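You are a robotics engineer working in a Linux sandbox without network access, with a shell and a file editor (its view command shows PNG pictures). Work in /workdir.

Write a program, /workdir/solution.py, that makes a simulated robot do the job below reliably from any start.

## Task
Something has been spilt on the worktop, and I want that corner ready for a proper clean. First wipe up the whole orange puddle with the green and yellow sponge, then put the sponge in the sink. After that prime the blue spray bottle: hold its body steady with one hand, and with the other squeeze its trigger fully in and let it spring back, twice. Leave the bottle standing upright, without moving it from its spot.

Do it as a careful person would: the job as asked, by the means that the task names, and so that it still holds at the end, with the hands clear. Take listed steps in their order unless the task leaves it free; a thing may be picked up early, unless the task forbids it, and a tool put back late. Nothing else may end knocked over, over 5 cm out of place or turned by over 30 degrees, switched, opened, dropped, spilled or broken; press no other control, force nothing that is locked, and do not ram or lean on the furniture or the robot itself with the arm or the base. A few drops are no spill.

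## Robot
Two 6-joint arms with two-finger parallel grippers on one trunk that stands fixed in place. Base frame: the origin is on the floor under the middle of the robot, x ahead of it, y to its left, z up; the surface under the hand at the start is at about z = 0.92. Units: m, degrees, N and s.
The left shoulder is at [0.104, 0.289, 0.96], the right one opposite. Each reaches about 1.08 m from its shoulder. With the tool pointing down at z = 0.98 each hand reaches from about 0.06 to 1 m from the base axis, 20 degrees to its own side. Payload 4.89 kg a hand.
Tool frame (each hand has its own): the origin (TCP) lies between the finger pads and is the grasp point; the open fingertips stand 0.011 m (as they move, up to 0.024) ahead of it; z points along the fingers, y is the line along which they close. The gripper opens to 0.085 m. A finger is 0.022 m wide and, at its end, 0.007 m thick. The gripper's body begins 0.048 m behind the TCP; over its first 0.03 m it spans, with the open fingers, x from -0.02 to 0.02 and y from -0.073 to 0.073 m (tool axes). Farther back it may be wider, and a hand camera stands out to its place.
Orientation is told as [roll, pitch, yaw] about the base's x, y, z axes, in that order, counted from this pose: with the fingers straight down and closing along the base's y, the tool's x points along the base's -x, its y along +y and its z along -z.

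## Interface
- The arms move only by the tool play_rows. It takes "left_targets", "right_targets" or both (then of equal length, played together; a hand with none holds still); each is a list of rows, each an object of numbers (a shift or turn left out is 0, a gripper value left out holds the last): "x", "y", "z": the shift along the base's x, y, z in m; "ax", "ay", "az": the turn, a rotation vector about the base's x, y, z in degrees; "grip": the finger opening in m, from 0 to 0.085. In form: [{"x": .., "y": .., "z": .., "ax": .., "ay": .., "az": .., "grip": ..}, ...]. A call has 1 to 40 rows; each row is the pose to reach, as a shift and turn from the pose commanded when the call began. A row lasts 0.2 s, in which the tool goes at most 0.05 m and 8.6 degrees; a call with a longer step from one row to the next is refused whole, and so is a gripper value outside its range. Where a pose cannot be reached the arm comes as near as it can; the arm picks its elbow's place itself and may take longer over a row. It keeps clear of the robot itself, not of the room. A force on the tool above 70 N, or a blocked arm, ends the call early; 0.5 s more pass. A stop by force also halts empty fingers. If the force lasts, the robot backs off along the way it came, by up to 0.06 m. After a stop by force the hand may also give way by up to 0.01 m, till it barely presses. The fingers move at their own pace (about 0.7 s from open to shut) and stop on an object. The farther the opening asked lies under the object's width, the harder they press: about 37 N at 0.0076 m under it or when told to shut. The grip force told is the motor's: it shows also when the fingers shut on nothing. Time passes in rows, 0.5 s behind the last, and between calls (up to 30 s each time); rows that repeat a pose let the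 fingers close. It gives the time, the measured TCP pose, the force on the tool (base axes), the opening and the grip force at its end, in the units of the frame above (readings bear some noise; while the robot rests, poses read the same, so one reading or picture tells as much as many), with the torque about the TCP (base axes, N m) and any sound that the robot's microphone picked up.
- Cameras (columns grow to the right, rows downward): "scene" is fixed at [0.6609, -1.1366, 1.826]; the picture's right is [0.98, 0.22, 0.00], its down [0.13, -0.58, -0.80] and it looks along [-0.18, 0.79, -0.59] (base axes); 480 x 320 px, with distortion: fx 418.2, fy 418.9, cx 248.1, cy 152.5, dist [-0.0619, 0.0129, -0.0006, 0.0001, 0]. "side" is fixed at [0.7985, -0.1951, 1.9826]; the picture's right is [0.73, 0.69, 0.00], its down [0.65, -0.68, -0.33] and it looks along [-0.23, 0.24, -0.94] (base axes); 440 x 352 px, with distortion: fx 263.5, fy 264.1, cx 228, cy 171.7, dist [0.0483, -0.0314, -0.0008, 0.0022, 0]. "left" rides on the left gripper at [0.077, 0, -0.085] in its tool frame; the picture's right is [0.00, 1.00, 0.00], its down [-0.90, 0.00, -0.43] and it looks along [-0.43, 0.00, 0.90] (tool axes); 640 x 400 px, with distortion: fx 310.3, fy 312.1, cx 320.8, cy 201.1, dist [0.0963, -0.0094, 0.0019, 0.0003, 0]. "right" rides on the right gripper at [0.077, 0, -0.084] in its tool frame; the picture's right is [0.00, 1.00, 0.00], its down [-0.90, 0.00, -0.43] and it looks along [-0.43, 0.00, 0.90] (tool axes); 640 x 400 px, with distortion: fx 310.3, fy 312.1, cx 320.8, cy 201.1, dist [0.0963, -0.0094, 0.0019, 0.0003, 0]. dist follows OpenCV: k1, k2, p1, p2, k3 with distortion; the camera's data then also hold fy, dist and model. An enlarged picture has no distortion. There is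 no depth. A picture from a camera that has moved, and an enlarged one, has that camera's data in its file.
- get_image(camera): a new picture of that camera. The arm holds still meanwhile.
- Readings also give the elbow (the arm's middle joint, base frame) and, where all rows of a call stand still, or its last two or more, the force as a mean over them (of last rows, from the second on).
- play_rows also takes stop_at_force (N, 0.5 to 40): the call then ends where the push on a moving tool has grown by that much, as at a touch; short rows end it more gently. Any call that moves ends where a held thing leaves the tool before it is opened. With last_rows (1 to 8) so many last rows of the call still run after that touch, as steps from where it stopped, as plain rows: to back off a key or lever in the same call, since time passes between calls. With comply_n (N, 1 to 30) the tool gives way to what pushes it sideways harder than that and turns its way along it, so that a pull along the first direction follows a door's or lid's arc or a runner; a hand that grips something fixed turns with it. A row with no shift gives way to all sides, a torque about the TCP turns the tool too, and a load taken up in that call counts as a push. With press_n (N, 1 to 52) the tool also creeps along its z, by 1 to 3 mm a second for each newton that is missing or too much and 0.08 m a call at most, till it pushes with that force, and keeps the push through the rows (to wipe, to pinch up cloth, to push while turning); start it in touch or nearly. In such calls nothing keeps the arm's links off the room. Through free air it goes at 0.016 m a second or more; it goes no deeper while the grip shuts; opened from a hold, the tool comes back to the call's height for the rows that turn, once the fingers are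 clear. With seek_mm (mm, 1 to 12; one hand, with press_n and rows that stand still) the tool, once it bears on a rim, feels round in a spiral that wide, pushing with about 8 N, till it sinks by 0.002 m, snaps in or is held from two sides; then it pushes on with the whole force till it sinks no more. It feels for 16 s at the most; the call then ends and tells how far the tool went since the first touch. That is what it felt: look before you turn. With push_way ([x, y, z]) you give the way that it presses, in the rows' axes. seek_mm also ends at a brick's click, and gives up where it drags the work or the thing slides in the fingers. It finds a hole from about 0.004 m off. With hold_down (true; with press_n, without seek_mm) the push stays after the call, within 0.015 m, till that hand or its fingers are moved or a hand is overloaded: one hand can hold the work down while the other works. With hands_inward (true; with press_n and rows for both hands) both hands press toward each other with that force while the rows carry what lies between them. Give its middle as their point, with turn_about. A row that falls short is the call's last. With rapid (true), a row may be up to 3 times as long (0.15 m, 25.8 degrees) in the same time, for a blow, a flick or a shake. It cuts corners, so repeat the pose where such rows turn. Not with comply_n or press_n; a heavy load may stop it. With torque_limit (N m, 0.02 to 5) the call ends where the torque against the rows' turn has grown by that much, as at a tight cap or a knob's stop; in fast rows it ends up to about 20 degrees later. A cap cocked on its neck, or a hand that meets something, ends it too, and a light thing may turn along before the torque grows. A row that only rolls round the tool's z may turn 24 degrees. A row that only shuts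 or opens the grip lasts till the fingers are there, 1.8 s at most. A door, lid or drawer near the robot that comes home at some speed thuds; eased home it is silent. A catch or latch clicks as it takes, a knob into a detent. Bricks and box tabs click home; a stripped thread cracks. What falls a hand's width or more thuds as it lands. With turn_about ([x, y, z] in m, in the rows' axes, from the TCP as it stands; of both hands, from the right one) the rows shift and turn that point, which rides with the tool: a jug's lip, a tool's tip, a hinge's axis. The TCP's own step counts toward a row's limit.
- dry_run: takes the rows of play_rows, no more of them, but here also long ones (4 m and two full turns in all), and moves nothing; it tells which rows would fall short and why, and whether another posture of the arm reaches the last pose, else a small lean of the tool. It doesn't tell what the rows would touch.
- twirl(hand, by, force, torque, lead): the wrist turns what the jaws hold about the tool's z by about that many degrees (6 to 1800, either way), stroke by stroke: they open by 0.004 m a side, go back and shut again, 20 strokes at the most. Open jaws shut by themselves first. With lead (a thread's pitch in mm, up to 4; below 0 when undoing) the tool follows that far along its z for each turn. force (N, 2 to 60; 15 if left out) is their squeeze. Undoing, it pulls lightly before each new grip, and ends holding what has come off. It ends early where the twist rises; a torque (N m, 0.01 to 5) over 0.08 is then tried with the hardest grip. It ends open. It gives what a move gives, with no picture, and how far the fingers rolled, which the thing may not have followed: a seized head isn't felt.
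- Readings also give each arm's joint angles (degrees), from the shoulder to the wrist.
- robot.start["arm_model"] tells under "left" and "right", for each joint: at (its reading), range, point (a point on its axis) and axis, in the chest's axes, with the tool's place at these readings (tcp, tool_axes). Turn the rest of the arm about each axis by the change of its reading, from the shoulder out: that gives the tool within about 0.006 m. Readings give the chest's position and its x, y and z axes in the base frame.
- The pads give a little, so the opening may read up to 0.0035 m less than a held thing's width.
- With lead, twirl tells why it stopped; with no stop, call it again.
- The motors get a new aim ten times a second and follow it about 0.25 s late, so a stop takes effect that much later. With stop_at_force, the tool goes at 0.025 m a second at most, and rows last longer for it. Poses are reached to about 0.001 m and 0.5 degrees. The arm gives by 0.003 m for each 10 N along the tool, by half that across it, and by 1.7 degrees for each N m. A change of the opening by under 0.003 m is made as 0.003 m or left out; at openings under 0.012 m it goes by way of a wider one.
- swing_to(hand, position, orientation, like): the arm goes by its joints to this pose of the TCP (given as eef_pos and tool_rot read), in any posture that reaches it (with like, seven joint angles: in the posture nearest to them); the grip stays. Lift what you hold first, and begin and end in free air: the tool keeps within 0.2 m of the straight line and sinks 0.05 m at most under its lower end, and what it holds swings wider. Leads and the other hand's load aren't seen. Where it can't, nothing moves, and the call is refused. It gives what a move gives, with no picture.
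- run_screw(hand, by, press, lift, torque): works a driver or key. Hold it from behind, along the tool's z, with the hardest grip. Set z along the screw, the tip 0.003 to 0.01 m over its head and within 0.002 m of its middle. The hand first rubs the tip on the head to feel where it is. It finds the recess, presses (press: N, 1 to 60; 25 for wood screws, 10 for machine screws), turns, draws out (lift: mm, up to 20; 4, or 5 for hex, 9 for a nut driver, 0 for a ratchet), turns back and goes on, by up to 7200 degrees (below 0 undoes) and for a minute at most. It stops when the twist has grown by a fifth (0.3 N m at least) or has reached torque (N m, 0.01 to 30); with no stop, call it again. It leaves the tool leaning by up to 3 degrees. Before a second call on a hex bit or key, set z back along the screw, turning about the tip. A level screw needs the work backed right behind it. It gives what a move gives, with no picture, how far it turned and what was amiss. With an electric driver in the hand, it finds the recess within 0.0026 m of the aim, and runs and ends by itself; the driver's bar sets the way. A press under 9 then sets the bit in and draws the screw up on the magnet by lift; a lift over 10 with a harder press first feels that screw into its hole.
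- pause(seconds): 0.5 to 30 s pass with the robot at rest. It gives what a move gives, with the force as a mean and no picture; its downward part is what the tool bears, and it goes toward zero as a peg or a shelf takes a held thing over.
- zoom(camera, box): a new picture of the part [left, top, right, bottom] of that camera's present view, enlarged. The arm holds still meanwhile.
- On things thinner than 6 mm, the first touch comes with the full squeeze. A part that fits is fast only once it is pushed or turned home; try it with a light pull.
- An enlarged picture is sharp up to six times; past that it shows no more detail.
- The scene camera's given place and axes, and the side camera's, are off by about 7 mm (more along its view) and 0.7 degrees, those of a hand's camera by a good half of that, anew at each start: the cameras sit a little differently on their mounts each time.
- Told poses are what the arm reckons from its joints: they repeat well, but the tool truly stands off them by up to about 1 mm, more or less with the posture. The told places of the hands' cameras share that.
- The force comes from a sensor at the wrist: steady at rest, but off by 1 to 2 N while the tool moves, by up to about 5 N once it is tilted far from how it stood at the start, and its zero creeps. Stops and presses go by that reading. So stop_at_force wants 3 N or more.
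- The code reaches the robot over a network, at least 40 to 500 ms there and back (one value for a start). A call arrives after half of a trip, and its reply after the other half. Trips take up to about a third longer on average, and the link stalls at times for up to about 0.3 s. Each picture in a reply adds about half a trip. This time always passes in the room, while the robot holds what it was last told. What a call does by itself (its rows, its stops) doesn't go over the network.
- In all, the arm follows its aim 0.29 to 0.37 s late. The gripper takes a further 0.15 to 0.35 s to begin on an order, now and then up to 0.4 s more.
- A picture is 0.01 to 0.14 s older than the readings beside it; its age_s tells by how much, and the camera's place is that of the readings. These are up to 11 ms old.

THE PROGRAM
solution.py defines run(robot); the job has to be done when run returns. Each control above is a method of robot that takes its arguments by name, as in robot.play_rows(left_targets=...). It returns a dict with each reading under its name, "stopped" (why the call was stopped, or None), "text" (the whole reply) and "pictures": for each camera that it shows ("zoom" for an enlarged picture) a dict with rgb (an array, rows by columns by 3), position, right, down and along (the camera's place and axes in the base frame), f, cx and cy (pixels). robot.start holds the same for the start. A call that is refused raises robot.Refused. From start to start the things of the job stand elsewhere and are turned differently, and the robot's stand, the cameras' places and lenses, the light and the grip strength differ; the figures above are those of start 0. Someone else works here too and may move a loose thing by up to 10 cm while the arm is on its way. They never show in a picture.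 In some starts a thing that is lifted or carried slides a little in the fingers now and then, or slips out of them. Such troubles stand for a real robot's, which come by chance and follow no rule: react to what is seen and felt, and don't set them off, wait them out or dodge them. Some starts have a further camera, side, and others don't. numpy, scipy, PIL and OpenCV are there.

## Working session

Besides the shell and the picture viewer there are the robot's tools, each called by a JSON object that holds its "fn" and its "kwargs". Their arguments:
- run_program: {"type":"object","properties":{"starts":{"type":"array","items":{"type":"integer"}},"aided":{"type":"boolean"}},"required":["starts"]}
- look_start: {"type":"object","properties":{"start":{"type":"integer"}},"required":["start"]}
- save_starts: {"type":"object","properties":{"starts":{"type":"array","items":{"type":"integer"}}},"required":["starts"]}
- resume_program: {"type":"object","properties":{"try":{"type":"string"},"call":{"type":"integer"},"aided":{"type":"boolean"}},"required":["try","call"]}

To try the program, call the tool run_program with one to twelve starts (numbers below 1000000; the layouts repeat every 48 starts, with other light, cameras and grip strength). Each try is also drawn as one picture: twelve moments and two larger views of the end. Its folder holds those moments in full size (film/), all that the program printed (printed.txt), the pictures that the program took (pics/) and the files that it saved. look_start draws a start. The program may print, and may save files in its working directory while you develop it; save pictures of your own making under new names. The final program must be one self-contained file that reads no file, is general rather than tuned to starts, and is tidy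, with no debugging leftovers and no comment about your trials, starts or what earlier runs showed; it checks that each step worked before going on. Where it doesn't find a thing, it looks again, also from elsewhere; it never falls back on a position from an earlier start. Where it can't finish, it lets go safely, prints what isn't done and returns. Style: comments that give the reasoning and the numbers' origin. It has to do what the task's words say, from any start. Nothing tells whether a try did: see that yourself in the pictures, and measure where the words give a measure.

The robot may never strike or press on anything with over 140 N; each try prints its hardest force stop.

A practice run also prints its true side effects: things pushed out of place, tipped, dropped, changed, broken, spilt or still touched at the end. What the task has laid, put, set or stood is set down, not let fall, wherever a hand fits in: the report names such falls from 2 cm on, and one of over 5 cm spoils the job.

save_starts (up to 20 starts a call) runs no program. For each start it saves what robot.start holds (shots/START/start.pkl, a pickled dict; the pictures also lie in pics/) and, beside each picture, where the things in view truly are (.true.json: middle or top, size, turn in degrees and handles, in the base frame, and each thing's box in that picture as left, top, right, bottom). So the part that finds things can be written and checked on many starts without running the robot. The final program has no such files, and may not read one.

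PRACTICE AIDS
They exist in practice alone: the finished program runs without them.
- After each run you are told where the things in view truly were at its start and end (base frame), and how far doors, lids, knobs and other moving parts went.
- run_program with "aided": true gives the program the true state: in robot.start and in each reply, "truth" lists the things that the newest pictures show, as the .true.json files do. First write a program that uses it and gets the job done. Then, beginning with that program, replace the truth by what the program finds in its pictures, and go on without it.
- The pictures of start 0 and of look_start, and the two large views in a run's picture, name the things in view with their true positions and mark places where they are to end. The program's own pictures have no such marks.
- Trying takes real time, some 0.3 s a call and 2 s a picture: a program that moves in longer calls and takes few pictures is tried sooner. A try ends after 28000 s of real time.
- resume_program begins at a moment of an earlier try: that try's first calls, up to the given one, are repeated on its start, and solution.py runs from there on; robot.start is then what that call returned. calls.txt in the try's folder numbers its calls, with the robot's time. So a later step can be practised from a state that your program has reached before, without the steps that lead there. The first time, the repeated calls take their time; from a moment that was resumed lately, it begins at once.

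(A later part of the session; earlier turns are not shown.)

{"fn": "run_program", "kwargs": {"starts": [0,1,3,4,5,6,7,14], "aided": true}}

```text
start 0: the program ran to its end; ended at 173 s after 88 calls; force stops 0; side effects: none; picture: runs/012_start0/film.png
truly, at the start (base frame, m): sponge middle [0.408, 0.108, 0.936]; sink top [0.614, -0.253, 0.736], turned -90.0 degrees; glass cleaner spray middle [0.541, 0.221, 1.055], turned -3.0 degrees; glass cleaner spray trigger middle [0.504, 0.223, 1.145], turned to -0.0 degrees (shut 0.0, open 20.0); deodorant can button middle [0.844, 0.622, 1.134], slid to -0.0 (shut 0.0, open 0.003)
truly, at the end (base frame, m): sponge middle [0.612, -0.135, 0.752]; sink top [0.614, -0.253, 0.736], turned -90.0 degrees; glass cleaner spray middle [0.54, 0.22, 1.055], turned -2.0 degrees; glass cleaner spray trigger middle [0.503, 0.221, 1.145], turned to -0.0 degrees (shut 0.0, open 20.0); tap spout middle [0.841, -0.296, 1.143], turned to 0.0 degrees (shut 0.0, open -70.0)
truly, parts that move: glass cleaner spray trigger turns from 0 (shut) to 20 (open) degrees: -0 at the start, -0 to 20 on the way, -0 at the end; deodorant can button slides from 0 (shut) to 3 (open) mm: -0 at the start, -0 to -0 on the way, -0 at the end; tap spout turns from 0 (shut) to -70 (open) degrees: 0 at the start, 0 to 0 on the way, 0 at the end; cotton bud box lid turns from 0 (shut) to 110 (open) degrees: -0 at the start, -0 to -0 on the way, -0 at the end; air freshener can button slides from 0 (shut) to 3 (open) mm: -0 at the start, -0 to -0 on the way, -0 at the end; tap lever turns from 0 (shut) to 28 (open) degrees: -0 at the start, -0 to -0 on the way, -0 at the end; hand soap bottle pump slides from 0 (shut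) to 13 (open) mm: -0 at the start, -0 to -0 on the way, -0 at the end
All done.

start 1: the program ran to its end; ended at 181 s after 87 calls; force stops 0; side effects: none; picture: runs/012_start1/film.png
truly, at the start (base frame, m): sponge middle [0.624, 0.058, 0.936]; sink top [0.614, -0.253, 0.736], turned -90.0 degrees; glass cleaner spray middle [0.668, 0.409, 1.055], turned -85.0 degrees; glass cleaner spray trigger middle [0.665, 0.446, 1.145], turned to -0.0 degrees (shut 0.0, open 20.0); deodorant can button middle [0.844, 0.622, 1.134], slid to -0.0 (shut 0.0, open 0.003); deodorant can middle [0.844, 0.622, 1.025], turned -40.0 degrees
truly, at the end (base frame, m): sponge middle [0.608, -0.133, 0.752]; sink top [0.614, -0.253, 0.736], turned -90.0 degrees; glass cleaner spray middle [0.669, 0.411, 1.055], turned -85.0 degrees; glass cleaner spray trigger middle [0.665, 0.448, 1.145], turned to -0.0 degrees (shut 0.0, open 20.0); tap spout middle [0.841, -0.296, 1.143], turned to 0.0 degrees (shut 0.0, open -70.0)
truly, parts that move: glass cleaner spray trigger turns from 0 (shut) to 20 (open) degrees: -0 at the start, -0 to 20 on the way, -0 at the end; deodorant can button slides from 0 (shut) to 3 (open) mm: -0 at the start, -0 to -0 on the way, -0 at the end; tap spout turns from 0 (shut) to -70 (open) degrees: 0 at the start, 0 to 0 on the way, 0 at the end; hand soap bottle pump slides from 0 (shut) to 13 (open) mm: -0 at the start, -0 to -0 on the way, -0 at the end; tap lever turns from 0 (shut) to 28 (open) degrees: -0 at the start, -0 to -0 on the way, -0 at the end; corner cupboard door turns from 0 (shut) to 88 (open) degrees: 0 at the start, 0 to 0 on the way, 0 at the end; sink cupboard door turns from 0 (shut) to 100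 (open) degrees: 0 at the start, 0 to 0 on the way, 0 at the end; cotton bud box lid turns from 0 (shut) to 110 (open) degrees: -0 at the start, -0 to -0 on the way, -0 at the end
All done.

start 3: the program ran to its end; ended at 201 s after 88 calls; force stops 0; side effects: none; picture: runs/012_start3/film.png
truly, at the start (base frame, m): sponge middle [0.349, 0.14, 0.936]; sink top [0.564, -0.253, 0.736], turned -90.0 degrees; glass cleaner spray middle [0.534, 0.227, 1.055], turned 41.0 degrees; glass cleaner spray trigger middle [0.507, 0.203, 1.145], turned to -0.0 degrees (shut 0.0, open 20.0); china duck middle [0.77, 0.061, 0.985], turned -50.0 degrees; nail brush middle [0.777, 0.051, 0.966], turned -50.0 degrees; deodorant can button middle [0.794, 0.622, 1.134], slid to -0.0 (shut 0.0, open 0.003); tap lever middle [0.791, -0.229, 1.011], turned to -0.0 degrees (shut 0.0, open 28.0); soap bar middle [0.823, -0.071, 0.937], turned -26.0 degrees; hand soap bottle pump middle [0.852, 0.123, 1.084], slid to -0.0 (shut 0.0, open 0.013); tap spout middle [0.791, -0.296, 1.143], turned to 0.0 degrees (shut 0.0, open -70.0); soap saucer middle [0.826, -0.072, 0.929], turned -90.0 degrees; deodorant can middle [0.794, 0.622, 1.025], turned -40.0 degrees; cotton bud box lid middle [0.718, 0.688, 0.981], turned to -0.0 degrees (shut 0.0, open 110.0); hand soap bottle middle [0.848, 0.128, 0.991], turned 40.0 degrees
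truly, at the end (base frame, m): sponge middle [0.561, -0.131, 0.752]; sink top [0.564, -0.253, 0.736], turned -90.0 degrees; glass cleaner spray middle [0.534, 0.226, 1.055], turned 41.0 degrees; glass cleaner spray trigger middle [0.506, 0.202, 1.145], turned to -0.0 degrees (shut 0.0, open 20.0); tap spout middle [0.791, -0.296, 1.143], turned to 0.0 degrees (shut 0.0, open -70.0)
truly, parts that move: glass cleaner spray trigger turns from 0 (shut) to 20 (open) degrees: -0 at the start, -0 to 20 on the way, -0 at the end; deodorant can button slides from 0 (shut) to 3 (open) mm: -0 at the start, -0 to -0 on the way, -0 at the end; tap lever turns from 0 (shut) to 28 (open) degrees: -0 at the start, -0 to -0 on the way, -0 at the end; hand soap bottle pump slides from 0 (shut) to 13 (open) mm: -0 at the start, -0 to -0 on the way, -0 at the end; tap spout turns from 0 (shut) to -70 (open) degrees: 0 at the start, 0 to 0 on the way, 0 at the end; cotton bud box lid turns from 0 (shut) to 110 (open) degrees: -0 at the start, -0 to -0 on the way, -0 at the end; air freshener can button slides from 0 (shut) to 3 (open) mm: -0 at the start, -0 to -0 on the way, -0 at the end
All done.

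start 4: the program ran to its end; ended at 179 s after 88 calls; force stops 0; side effects: none; picture: runs/012_start4/film.png
truly, at the start (base frame, m): sponge middle [0.59, 0.21, 0.936]; sink top [0.614, -0.253, 0.736], turned -90.0 degrees; glass cleaner spray middle [0.525, 0.067, 1.055], turned -177.0 degrees; glass cleaner spray trigger middle [0.561, 0.069, 1.145], turned to -0.0 degrees (shut 0.0, open 20.0)
truly, at the end (base frame, m): sponge middle [0.615, -0.21, 0.752]; sink top [0.614, -0.253, 0.736], turned -90.0 degrees; glass cleaner spray middle [0.526, 0.067, 1.055], turned -177.0 degrees; glass cleaner spray trigger middle [0.563, 0.068, 1.145], turned to -0.0 degrees (shut 0.0, open 20.0); tap spout middle [0.841, -0.296, 1.143], turned to 0.0 degrees (shut 0.0, open -70.0)
truly, parts that move: glass cleaner spray trigger turns from 0 (shut) to 20 (open) degrees: -0 at the start, -0 to 20 on the way, -0 at the end; tap spout turns from 0 (shut) to -70 (open) degrees: 0 at the start, 0 to 0 on the way, 0 at the end; hand soap bottle pump slides from 0 (shut) to 13 (open) mm: -0 at the start, -0 to -0 on the way, -0 at the end; cotton bud box lid turns from 0 (shut) to 110 (open) degrees: -0 at the start, -0 to -0 on the way, -0 at the end; deodorant can button slides from 0 (shut) to 3 (open) mm: -0 at the start, -0 to -0 on the way, -0 at the end; air freshener can button slides from 0 (shut) to 3 (open) mm: -0 at the start, -0 to -0 on the way, -0 at the end; tap lever turns from 0 (shut) to 28 (open) degrees: -0 at the start, -0 to -0 on the way, -0 at the end
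All done.

start 5: the program ran to its end; ended at 209 s after 87 calls; force stops 0; side effects: none; picture: runs/012_start5/film.png
truly, at the start (base frame, m): sponge middle [0.546, 0.109, 0.936]; sink top [0.614, -0.253, 0.736], turned -90.0 degrees; glass cleaner spray middle [0.635, 0.417, 1.055], turned -56.0 degrees; glass cleaner spray trigger middle [0.614, 0.447, 1.145], turned to -0.0 degrees (shut 0.0, open 20.0); deodorant can button middle [0.844, 0.622, 1.134], slid to -0.0 (shut 0.0, open 0.003); deodorant can middle [0.844, 0.622, 1.025], turned -40.0 degrees; cotton bud box lid middle [0.768, 0.688, 0.981], turned to -0.0 degrees (shut 0.0, open 110.0); cotton bud box middle [0.768, 0.688, 0.948], turned -86.0 degrees; air freshener can button middle [0.895, 0.619, 1.034], slid to -0.0 (shut 0.0, open 0.003)
truly, at the end (base frame, m): sponge middle [0.613, -0.133, 0.752]; sink top [0.614, -0.253, 0.736], turned -90.0 degrees; glass cleaner spray middle [0.633, 0.418, 1.055], turned -56.0 degrees; glass cleaner spray trigger middle [0.613, 0.448, 1.145], turned to -0.0 degrees (shut 0.0, open 20.0); tap spout middle [0.841, -0.296, 1.143], turned to 0.0 degrees (shut 0.0, open -70.0)
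truly, parts that move: glass cleaner spray trigger turns from 0 (shut) to 20 (open) degrees: -0 at the start, -0 to 20 on the way, -0 at the end; deodorant can button slides from 0 (shut) to 3 (open) mm: -0 at the start, -0 to -0 on the way, -0 at the end; cotton bud box lid turns from 0 (shut) to 110 (open) degrees: -0 at the start, -0 to -0 on the way, -0 at the end; air freshener can button slides from 0 (shut) to 3 (open) mm: -0 at the start, -0 to -0 on the way, -0 at the end; tap spout turns from 0 (shut) to -70 (open) degrees: 0 at the start, 0 to 0 on the way, 0 at the end; hand soap bottle pump slides from 0 (shut) to 13 (open) mm: -0 at the start, -0 to -0 on the way, -0 at the end; tap lever turns from 0 (shut) to 28 (open) degrees: -0 at the start, -0 to -0 on the way, -0 at the end; corner cupboard door turns from 0 (shut) to 88 (open) degrees: 0 at the start, 0 to 0 on the way, 0 at the end
All done.

start 6: the program ran to its end; ended at 188 s after 87 calls; force stops 0; side effects: none; picture: runs/012_start6/film.png
truly, at the start (base frame, m): sponge middle [0.398, 0.242, 0.936]; sink top [0.614, -0.152, 0.736], turned -90.0 degrees; glass cleaner spray middle [0.535, 0.356, 1.055], turned -148.0 degrees; glass cleaner spray trigger middle [0.566, 0.376, 1.145], turned to -0.0 degrees (shut 0.0, open 20.0); tap spout middle [0.841, -0.196, 1.143], turned to 0.0 degrees (shut 0.0, open -70.0); tap lever middle [0.841, -0.129, 1.011], turned to -0.0 degrees (shut 0.0, open 28.0); deodorant can button middle [0.844, 0.722, 1.134], slid to -0.0 (shut 0.0, open 0.003); cotton bud box lid middle [0.768, 0.788, 0.981], turned to -0.0 degrees (shut 0.0, open 110.0); deodorant can middle [0.844, 0.722, 1.025], turned -40.0 degrees; small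 tile brush middle [0.777, -0.534, 0.943], turned -80.0 degrees
truly, at the end (base frame, m): sponge middle [0.612, -0.076, 0.752]; sink top [0.614, -0.152, 0.736], turned -90.0 degrees; glass cleaner spray middle [0.538, 0.356, 1.055], turned -146.0 degrees; glass cleaner spray trigger middle [0.568, 0.376, 1.145], turned to -0.0 degrees (shut 0.0, open 20.0); tap spout middle [0.841, -0.196, 1.143], turned to 0.0 degrees (shut 0.0, open -70.0)
truly, parts that move: glass cleaner spray trigger turns from 0 (shut) to 20 (open) degrees: -0 at the start, -0 to 20 on the way, -0 at the end; tap spout turns from 0 (shut) to -70 (open) degrees: 0 at the start, 0 to 0 on the way, 0 at the end; tap lever turns from 0 (shut) to 28 (open) degrees: -0 at the start, -0 to -0 on the way, -0 at the end; deodorant can button slides from 0 (shut) to 3 (open) mm: -0 at the start, -0 to -0 on the way, -0 at the end; cotton bud box lid turns from 0 (shut) to 110 (open) degrees: -0 at the start, -0 to -0 on the way, -0 at the end; corner cupboard door turns from 0 (shut) to 88 (open) degrees: 0 at the start, 0 to 0 on the way, 0 at the end; air freshener can button slides from 0 (shut) to 3 (open) mm: -0 at the start, -0 to -0 on the way, -0 at the end; hand soap bottle pump slides from 0 (shut) to 13 (open) mm: -0 at the start, -0 to -0 on the way, -0 at the end
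All done.

start 7: the program ran to its end; ended at 195 s after 87 calls; force stops 0; side effects: none; picture: runs/012_start7/film.png
truly, at the start (base frame, m): sponge middle [0.541, 0.134, 0.936]; sink top [0.614, -0.203, 0.736], turned -90.0 degrees; glass cleaner spray middle [0.402, 0.098, 1.055], turned -49.0 degrees; glass cleaner spray trigger middle [0.378, 0.125, 1.145], turned to -0.0 degrees (shut 0.0, open 20.0); tap spout middle [0.841, -0.246, 1.143], turned to 0.0 degrees (shut 0.0, open -70.0); tap lever middle [0.841, -0.179, 1.011], turned to -0.0 degrees (shut 0.0, open 28.0); china duck middle [0.82, 0.111, 0.985], turned -50.0 degrees; nail brush middle [0.827, 0.101, 0.966], turned -50.0 degrees
truly, at the end (base frame, m): sponge middle [0.569, -0.086, 0.752]; sink top [0.614, -0.203, 0.736], turned -90.0 degrees; glass cleaner spray middle [0.4, 0.097, 1.055], turned -49.0 degrees; glass cleaner spray trigger middle [0.376, 0.125, 1.145], turned to -0.0 degrees (shut 0.0, open 20.0); tap spout middle [0.841, -0.246, 1.143], turned to 0.0 degrees (shut 0.0, open -70.0)
truly, parts that move: glass cleaner spray trigger turns from 0 (shut) to 20 (open) degrees: -0 at the start, -0 to 20 on the way, -0 at the end; tap spout turns from 0 (shut) to -70 (open) degrees: 0 at the start, 0 to 0 on the way, 0 at the end; tap lever turns from 0 (shut) to 28 (open) degrees: -0 at the start, -0 to -0 on the way, -0 at the end; hand soap bottle pump slides from 0 (shut) to 13 (open) mm: -0 at the start, -0 to -0 on the way, -0 at the end; cotton bud box lid turns from 0 (shut) to 110 (open) degrees: -0 at the start, -0 to -0 on the way, -0 at the end; deodorant can button slides from 0 (shut) to 3 (open) mm: -0 at the start, -0 to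 -0 on the way, -0 at the end; air freshener can button slides from 0 (shut) to 3 (open) mm: -0 at the start, -0 to -0 on the way, -0 at the end
All done.

start 14: the program ran to its end; ended at 317 s after 138 calls; force stops 0; side effects: none; picture: runs/012_start14/film.png
truly, at the start (base frame, m): sponge middle [0.4, 0.181, 0.936]; sink top [0.564, -0.152, 0.736], turned -90.0 degrees; glass cleaner spray middle [0.356, 0.393, 1.055], turned 44.0 degrees; glass cleaner spray trigger middle [0.329, 0.368, 1.145], turned to -0.0 degrees (shut 0.0, open 20.0); tap spout middle [0.791, -0.196, 1.143], turned to 0.0 degrees (shut 0.0, open -70.0); tap lever middle [0.791, -0.129, 1.011], turned to -0.0 degrees (shut 0.0, open 28.0); deodorant can button middle [0.794, 0.722, 1.134], slid to -0.0 (shut 0.0, open 0.003); tall beaker middle [0.794, -0.5, 0.985], turned -88.0 degrees; small tile brush middle [0.727, -0.534, 0.943], turned -80.0 degrees
truly, at the end (base frame, m): sponge middle [0.561, -0.037, 0.752]; sink top [0.564, -0.152, 0.736], turned -90.0 degrees; glass cleaner spray middle [0.356, 0.393, 1.055], turned 45.0 degrees; glass cleaner spray trigger middle [0.33, 0.367, 1.145], turned to -0.0 degrees (shut 0.0, open 20.0); tap spout middle [0.791, -0.196, 1.143], turned to 0.0 degrees (shut 0.0, open -70.0)
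truly, parts that move: glass cleaner spray trigger turns from 0 (shut) to 20 (open) degrees: -0 at the start, -0 to 20 on the way, -0 at the end; tap spout turns from 0 (shut) to -70 (open) degrees: 0 at the start, 0 to 0 on the way, 0 at the end; tap lever turns from 0 (shut) to 28 (open) degrees: -0 at the start, -0 to -0 on the way, -0 at the end; deodorant can button slides from 0 (shut) to 3 (open) mm: -0 at the start, -0 to -0 on the way, -0 at the end; hand soap bottle pump slides from 0 (shut) to 13 (open) mm: -0 at the start, -0 to -0 on the way, -0 at the end; cotton bud box lid turns from 0 (shut) to 110 (open) degrees: -0 at the start, -0 to -0 on the way, -0 at the end; air freshener can button slides from 0 (shut) to 3 (open) mm: -0 at the start, -0 to -0 on the way, -0 at the end
All done.
```

```bash
cd /workdir && cut -c1-190 runs/012_start0/log.txt | grep -v "    pic"
```

```text
        TRUE sponge ([0.408, 0.108, 0.936], 51, 0.952)
        TRUE glass cleaner spray ([0.544, 0.221, 1.055], 177.0, 0)
        TRUE glass cleaner spray trigger -0.0
        mounting_error [-0.0008, 0.0002, -0.0035]
        mounting_error [-0.0015, -0.0012, -0.0025]
   2.9 line<find_sink<run left [0.4999, 0.4258, 1.3403] [0.0, -0.1, 0.0] F [0.1, 0.0, -0.3] gap 0.0852 0.0 
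   4.6 line<find_sink<run right [0.3855, -0.0427, 1.3397] [0.0, 0.0, 0.0] F [-0.2, 0.1, -0.9] gap 0.0852 0.1 
   7.2 travel<find_sink<run right [0.4899, -0.1999, 1.3705] [0.2, 8.0, 0.1] F [0.3, 0.0, -0.2] gap 0.0852 0.1 
        find_sink [0.612, -0.254]
  13.0 travel<survey<work right [0.4719, -0.3534, 1.3196] [-0.1, -46.0, 79.9] F [-0.2, 1.1, 0.9] gap 0.0852 0.0 
  16.6 travel<survey<work left [0.4619, 0.106, 1.3603] [0.0, 8.0, 0.2] F [0.1, 0.1, 0.0] gap 0.0852 0.1 
  20.3 travel<survey<work left [0.4627, 0.4061, 1.3597] [0.0, 7.7, -0.3] F [-0.1, -0.2, 0.1] gap 0.0852 0.1 
        follow_bottle [0.5445, 0.221, 177.0]
        find_bottle [0.5445, 0.221, 177.0]
        follow_bottle [0.546, 0.227, 173.0]
        find_sponge ([0.4085, 0.108, 0.92], 51, [0.09, 0.06, 0.032])
        spill mm2 6452 site 13956 unseen 0
  26.1 travel<come_down_on_sponge<take left [0.4045, 0.1029, 1.0605] [-0.1, -14.6, 51.3] F [0.0, 0.8, -0.6] gap 0.0852 0.1 
        follow_bottle [0.546, 0.227, 173.0]
        find_sponge ([0.4085, 0.108, 0.92], 51, [0.09, 0.06, 0.032])
  28.6 line<come_down_on_sponge<take left [0.4046, 0.1037, 0.9914] [0.1, -15.2, 50.9] F [-0.4, 0.7, -0.7] gap 0.0852 0.1 
        follow_bottle [0.546, 0.227, 173.0]
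        find_sponge ([0.4085, 0.108, 0.92], 51, [0.09, 0.06, 0.032])
  31.6 line<come_down_on_sponge<take left [0.4043, 0.1032, 0.9511] [0.1, -15.2, 50.9] F [0.1, 0.4, -0.9] gap 0.0852 0.3 
        find_sponge ([0.409, 0.1085, 0.92], 51, [0.09, 0.06, 0.032])
  34.6 grip<take<work left [0.4043, 0.1025, 0.9534] [0.0, -15.2, 50.9] F [-0.3, 0.5, 4.1] gap 0.0424 7.4 
  36.3 line<lift<take left [0.4042, 0.1026, 1.006] [0.1, -15.2, 50.9] F [0.1, 0.7, -1.1] gap 0.042 6.0 
        TRUE sponge ([0.409, 0.108, 0.983], 51, 1.002)
        follow_bottle [0.546, 0.227, 173.0]
  42.4 travel<wipe_round<work left [0.3876, 0.4441, 1.0062] [-0.1, -14.6, 42.0] F [0.3, 0.2, -0.7] gap 0.042 6.3 
  44.1 line<wipe_round<work left [0.3877, 0.4429, 0.9559] [0.1, -15.3, 42.0] F [0.0, 0.3, 2.5] gap 0.0424 7.7 
  50.8 wipe_round<work<persist left [0.389, 0.4423, 0.9504] [-0.5, -15.2, 42.1] F [3.0, -2.6, 5.6] gap 0.0424 8.2 
  52.5 line<lift<wipe_round left [0.3873, 0.4435, 1.0033] [-0.1, -15.0, 42.0] F [-0.2, 0.5, -1.3] gap 0.042 6.4 
        TRUE sponge ([0.393, 0.448, 0.981], 42, 0.999)
        follow_bottle [0.546, 0.227, 173.0]
  56.7 travel<wipe_round<work left [0.4675, 0.4638, 1.0054] [0.1, -14.9, -17.9] F [0.1, 0.0, -0.1] gap 0.042 5.4 
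  58.4 line<wipe_round<work left [0.4672, 0.4631, 0.956] [0.1, -14.9, -17.9] F [0.2, 0.1, 3.3] gap 0.042 7.0 
  66.0 wipe_round<work<persist left [0.4673, 0.4629, 0.9509] [-0.3, -15.3, -18.2] F [-0.6, -3.3, 6.4] gap 0.0424 7.7 
  67.7 line<lift<wipe_round left [0.4673, 0.464, 1.0042] [-0.1, -15.1, -18.2] F [0.3, -0.1, -0.2] gap 0.042 6.1 
        TRUE sponge ([0.474, 0.461, 0.982], -19, 1.0)
        spill mm2 0 site 13956 unseen 2580
  70.0 travel<inspect<wipe_round left [0.5269, 0.5149, 1.0707] [-0.1, -15.1, -18.2] F [0.2, -0.2, 0.0] gap 0.042 5.9 
        TRUE sponge ([0.534, 0.513, 1.048], -19, 1.067)
        spill mm2 0 site 13956 unseen 0
        follow_bottle [0.5455, 0.227, 171.0]
  74.8 travel<stow<work right [0.4718, -0.6743, 1.3199] [-0.1, -46.0, 79.8] F [0.2, 1.4, 1.0] gap 0.0852 0.0 
  86.2 travel<stow<work left [0.5963, -0.1338, 1.0271] [0.9, -14.0, 57.9] F [-0.4, 0.2, -1.4] gap 0.042 5.7 
  87.5 travel<stow<work left [0.6087, -0.1406, 1.0063] [-0.4, -15.1, 59.8] F [-0.1, 0.6, -1.3] gap 0.042 5.9 
  91.5 line<set_down<stow left [0.6089, -0.1405, 0.794] [-0.4, -15.1, 59.8] F [0.1, 0.7, -1.4] gap 0.042 5.5 
  93.5 line<set_down<stow left [0.6088, -0.141, 0.7713] [-0.4, -15.1, 59.8] F [0.2, 0.4, 0.7] gap 0.042 7.0 stopped in row 3 (left hand): the force on the tool changed by as much as was aske
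  95.9 grip<release<set_down left [0.6086, -0.1406, 0.7709] [-0.4, -15.1, 59.8] F [0.1, 0.0, -1.3] gap 0.0852 0.0 
  99.0 line<set_down<stow left [0.6083, -0.1406, 1.0383] [-0.4, -15.1, 59.8] F [-0.1, 0.2, -1.2] gap 0.0852 0.0 
        TRUE sponge ([0.612, -0.135, 0.752], 60, 0.768)
        find_sponge ([0.614, -0.133, 0.736], 60, [0.09, 0.06, 0.032])
 102.9 travel<survey<work right [0.4719, -0.3542, 1.3196] [-0.1, -46.1, 80.0] F [0.3, 1.1, 0.6] gap 0.0852 0.0 
        follow_bottle [0.543, 0.224, 172.0]
        find_bottle [0.543, 0.224, 172.0]
 108.2 travel<survey<work left [0.4624, 0.1061, 1.3607] [0.3, 7.9, 0.4] F [-0.2, 0.0, -0.5] gap 0.0852 0.1 
 111.9 travel<survey<work left [0.4618, 0.4057, 1.3595] [-0.3, 8.2, -0.1] F [-0.3, -0.1, 0.0] gap 0.0852 0.0 
        follow_bottle [0.5445, 0.221, 177.0]
        find_bottle [0.5445, 0.221, 177.0]
        follow_bottle [0.547, 0.2275, 173.0]
plan ('left', (180, 30, 0.032), (-90, 0, 20))
        follow_bottle [0.547, 0.2295, 173.0]
 118.5 travel<prime<work left [0.4087, 0.228, 1.0651] [0.4, -59.9, -3.2] F [1.4, -0.3, 0.2] gap 0.0852 0.0 
        follow_bottle [0.5455, 0.22, 176.0]
 124.7 travel<prime<work right [0.5232, 0.1095, 1.1646] [0.0, -69.9, 86.9] F [0.4, 1.3, 1.1] gap 0.0852 0.1 
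        follow_bottle [0.5445, 0.2205, 177.0]
 127.0 line<hold<prime left [0.4479, 0.2259, 1.0421] [-0.3, -60.3, -2.6] F [1.3, -0.4, 0.2] gap 0.0852 0.0 
        follow_bottle [0.5445, 0.2205, 180.0]
 130.3 line<hold<prime left [0.513, 0.2208, 1.0053] [-0.2, -60.0, -0.2] F [1.5, -0.3, -0.2] gap 0.0852 0.0 
 132.7 grip<hold<prime left [0.513, 0.221, 1.0054] [-0.1, -60.0, -0.2] F [1.6, 0.7, 0.5] gap 0.0556 36.1 
        follow_bottle [0.5445, 0.222, -180.2866]
 134.8 line<prime<work right [0.5286, 0.1657, 1.1451] [0.5, -70.1, 89.3] F [0.3, 1.2, 1.7] gap 0.0852 0.0 
        follow_bottle [0.5445, 0.219, -180.2866]
 137.5 line<prime<work right [0.5287, 0.2189, 1.1238] [0.4, -70.1, 89.3] F [0.5, 0.8, 1.4] gap 0.0852 0.0 
 138.6 line<pump<prime right [0.5295, 0.219, 1.1243] [0.1, -69.6, 89.6] F [0.1, 1.1, 1.4] gap 0.068 0.1 
 140.4 line<pump<prime right [0.5355, 0.2177, 1.1229] [-3.1, -70.3, 92.8] F [0.8, -4.6, 1.2] gap 0.0508 37.1 
 141.8 rest<pump<prime left [0.5128, 0.2211, 1.0058] [-0.9, -60.0, 1.0] F [1.4, 6.4, 1.4] gap 0.0556 37.0 
 141.8 rest<pump<prime right [0.5357, 0.2181, 1.1227] [-4.8, -70.3, 94.0] F [3.4, -4.9, 1.6] gap 0.0504 36.5 
        TRUE glass cleaner spray ([0.544, 0.222, 1.055], 178.0, 1)
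        TRUE glass cleaner spray trigger 20.0
        follow_bottle [0.545, 0.219, -180.2866]
pump 0.0504 36.5 20 True 0.0556 37.0
 143.2 line<pump<prime right [0.5279, 0.2204, 1.1244] [3.6, -69.7, 86.6] F [0.8, 1.4, 1.2] gap 0.0852 0.1 
 144.7 rest<pump<prime left [0.5115, 0.2199, 1.0054] [0.8, -60.1, -0.8] F [-1.2, 1.2, 0.9] gap 0.0556 35.7 
 144.7 rest<pump<prime right [0.528, 0.2203, 1.1243] [3.6, -69.7, 86.6] F [0.8, 1.1, 1.7] gap 0.0852 0.0 
        TRUE glass cleaner spray ([0.543, 0.22, 1.055], 178.0, 0)
        TRUE glass cleaner spray trigger -0.0
        follow_bottle [0.5425, 0.217, -180.2866]
released 4
 146.1 line<pump<prime right [0.5291, 0.2194, 1.1243] [0.8, -69.9, 89.2] F [0.0, 1.3, 1.2] gap 0.0684 0.1 
 147.3 line<pump<prime right [0.5353, 0.2178, 1.1247] [-2.8, -70.1, 92.1] F [0.0, 0.1, 3.6] gap 0.0512 37.0 
 148.7 rest<pump<prime left [0.5125, 0.221, 1.006] [-0.3, -60.1, 0.2] F [1.2, 2.8, 2.0] gap 0.0556 36.3 
 148.7 rest<pump<prime right [0.5355, 0.2179, 1.1243] [-4.9, -70.2, 94.0] F [2.8, -2.9, 1.8] gap 0.0508 36.5 
        TRUE glass cleaner spray ([0.544, 0.221, 1.055], 178.0, 1)
        TRUE glass cleaner spray trigger 20.0
        follow_bottle [0.545, 0.2175, -180.2866]
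pump 0.0508 36.5 22 True 0.0556 36.3
 150.7 line<pump<prime right [0.5282, 0.2192, 1.1234] [4.1, -70.0, 86.0] F [0.3, 1.3, 1.4] gap 0.0848 0.1 
 152.3 rest<pump<prime left [0.5116, 0.2202, 1.0051] [0.7, -60.1, -0.8] F [-1.4, -1.1, 0.5] gap 0.0556 35.7 
 152.3 rest<pump<prime right [0.5281, 0.2193, 1.1233] [4.1, -70.0, 86.0] F [0.6, 1.2, 1.2] gap 0.0848 0.1 
        TRUE glass cleaner spray ([0.543, 0.22, 1.055], 178.0, 0)
        TRUE glass cleaner spray trigger -0.0
        follow_bottle [0.5425, 0.217, -180.2866]
released 4
 155.4 withdraw<prime<work right [0.5293, 0.1066, 1.1645] [4.1, -70.1, 85.9] F [0.5, 1.5, 0.9] gap 0.0852 0.1 
 157.5 grip<withdraw<prime left [0.5128, 0.2207, 1.0054] [0.6, -60.0, -0.8] F [1.7, -0.3, -0.9] gap 0.0852 0.1 
 160.3 withdraw<prime<work left [0.4089, 0.2207, 1.0647] [0.6, -60.1, -0.8] F [1.5, -0.2, -0.1] gap 0.0852 0.0 
        follow_bottle [0.543, 0.219, -182.2866]
moved [-0.0015, -0.002, -359.2866]
 166.5 travel<work<persist right [0.472, -0.3538, 1.3197] [0.1, -46.0, 79.7] F [0.1, 0.9, 0.7] gap 0.0848 0.2 
 173.0 travel<work<persist left [0.4616, 0.4062, 1.3603] [-0.1, 7.9, 0.1] F [-0.5, 0.0, 0.0] gap 0.0852 0.0 
```

View /workdir/runs/012_start14/film.png

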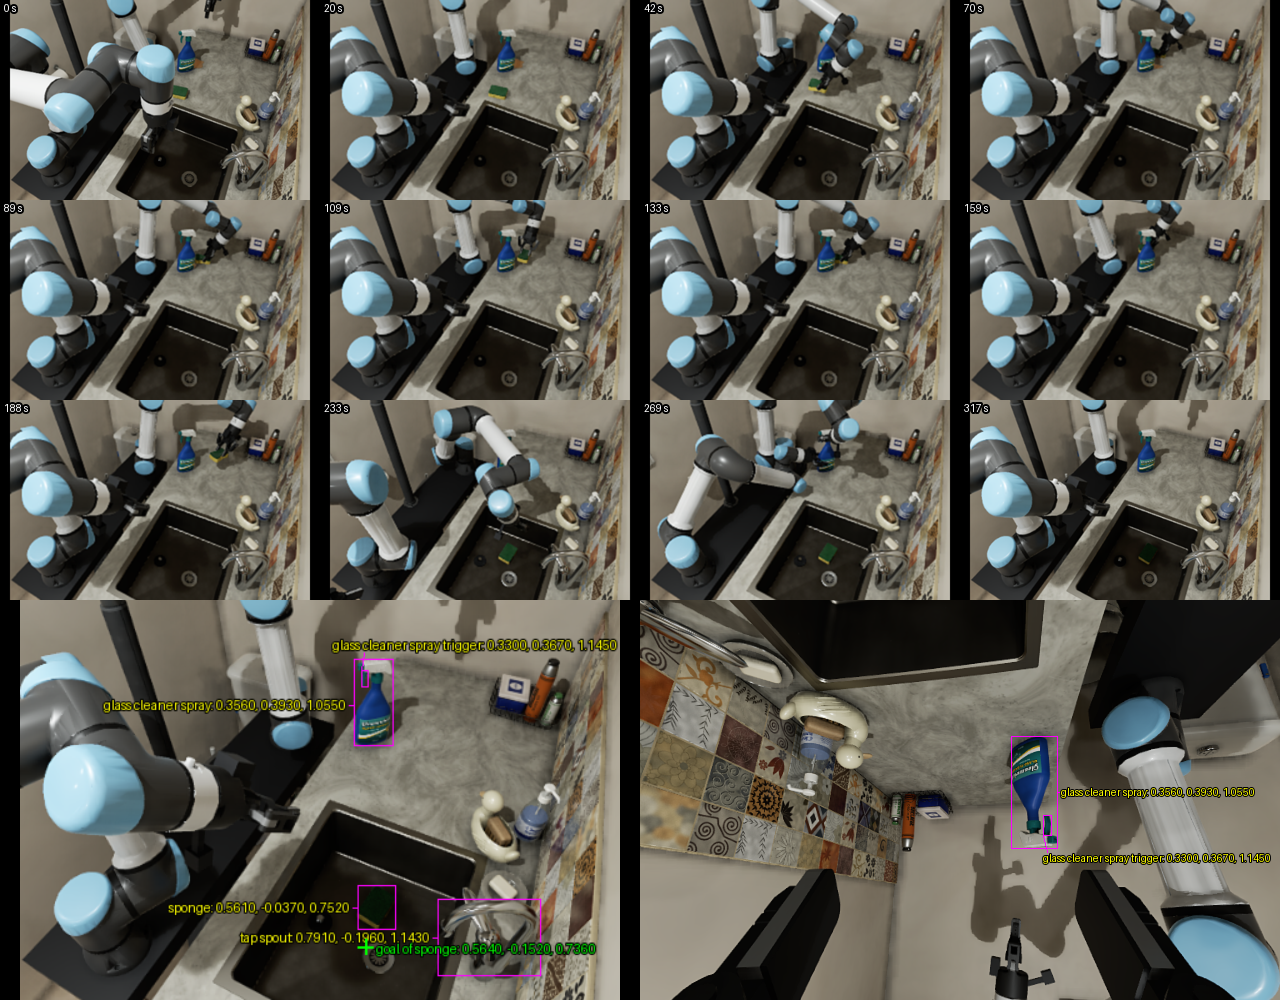

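```bash
cd /workdir && grep -E "spill|wipe_round<work<persist|pic .*inspect|pump |plan|moved" runs/012_start14/log.txt | cut -c1-150; for s in 1 3 4 5 6 7; do grep -E "^pump |^released|^plan" runs/012_start$s/log.txt | tr '\n' ';'; echo; done
```

```text
        spill mm2 6904 site 14564 unseen 1072
  70.0 wipe_round<work<persist left [0.3923, 0.5748, 0.9505] [0.4, -27.6, -165.1] F [1.5, -3.8, 4.8] gap 0.0428 8.0 
  83.0 wipe_round<work<persist left [0.4698, 0.5617, 0.9498] [0.3, -28.2, -180.0] F [0.9, -4.0, 5.3] gap 0.0432 8.0 
  91.8 wipe_round<work<persist left [0.4407, 0.521, 0.9507] [0.3, -28.1, -164.8] F [1.1, -3.3, 4.3] gap 0.0428 8.6 
 114.0 wipe_round<work<persist left [0.4379, 0.5089, 0.952] [-0.5, -27.9, -89.7] F [-2.3, 1.5, 4.1] gap 0.0428 7.2 
 136.3 wipe_round<work<persist left [0.4262, 0.5174, 0.9513] [0.2, -27.8, -164.7] F [1.3, -2.8, 3.6] gap 0.0428 7.8 
 144.8 wipe_round<work<persist left [0.4363, 0.5155, 0.951] [0.2, -27.7, -164.7] F [1.0, -3.0, 4.0] gap 0.0428 8.2 
    pic 15 left look<inspect<wipe_round
        spill mm2 84 site 14728 unseen 10516
    pic 16 left look<inspect<wipe_round
        spill mm2 472 site 14928 unseen 1012
 157.5 wipe_round<work<persist left [0.3204, 0.5253, 0.9507] [0.1, -27.6, -150.0] F [2.3, -2.7, 4.2] gap 0.0428 7.6 
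 184.1 wipe_round<work<persist left [0.4617, 0.4698, 0.9499] [-0.3, -28.3, -120.0] F [-2.6, 3.2, 5.0] gap 0.0428 8.4 
    pic 19 left look<inspect<wipe_round
        spill mm2 0 site 14928 unseen 5000
    pic 20 left look<inspect<wipe_round
        spill mm2 100 site 14928 unseen 1460
    pic 21 left look<inspect<wipe_round
        spill mm2 116 site 14928 unseen 1132
 200.4 wipe_round<work<persist left [0.4367, 0.4888, 0.95] [-0.3, -28.2, -105.0] F [-3.5, 2.2, 5.9] gap 0.0428 8.2 
    pic 23 left look<inspect<wipe_round
        spill mm2 0 site 14928 unseen 6440
    pic 24 left look<inspect<wipe_round
        spill mm2 0 site 14928 unseen 1080
plan ('right', (180, 24, 0.022), (-90, -10, 40))
pump 0.0516 19.5 20 True 0.056 22.4
pump 0.0512 19.6 20 True 0.056 22.6
moved [-0.0005, -0.0045, -356.1736]
plan ('right', (0, 40, 0.032), (-90, 0, 20));pump 0.0505 28.7 20 True 0.0552 28.2;released 4;pump 0.0505 28.7 22 True 0.0555 28.3;released 4;
plan ('left', (0, 24, 0.022), (-90, 0, 40));pump 0.0511 19.9 None True 0.0562 21.5;released 2;pump 0.0503 21.0 22 True 0.0562 22.1;released 2;
plan ('left', (0, 24, 0.022), (90, 0, 20));pump 0.0503 42.4 22 True 0.056 43.3;released 4;pump 0.0503 42.7 22 True 0.056 42.4;released 4;
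plan ('left', (180, 30, 0.032), (-90, 0, 20));pump 0.0512 38.5 20 True 0.0552 37.6;released 2;pump 0.0504 38.9 20 True 0.0552 37.6;released 2;
plan ('right', (0, 24, 0.022), (-90, 0, 20));pump 0.0509 44.1 20 True 0.0563 43.7;released 4;pump 0.0504 43.1 20 True 0.056 43.5;released 4;
plan ('right', (0, 24, 0.022), (90, 0, 20));pump 0.0512 37.5 20 True 0.0564 37.8;released 2;pump 0.0516 38.1 20 True 0.0564 37.8;released 2;
```

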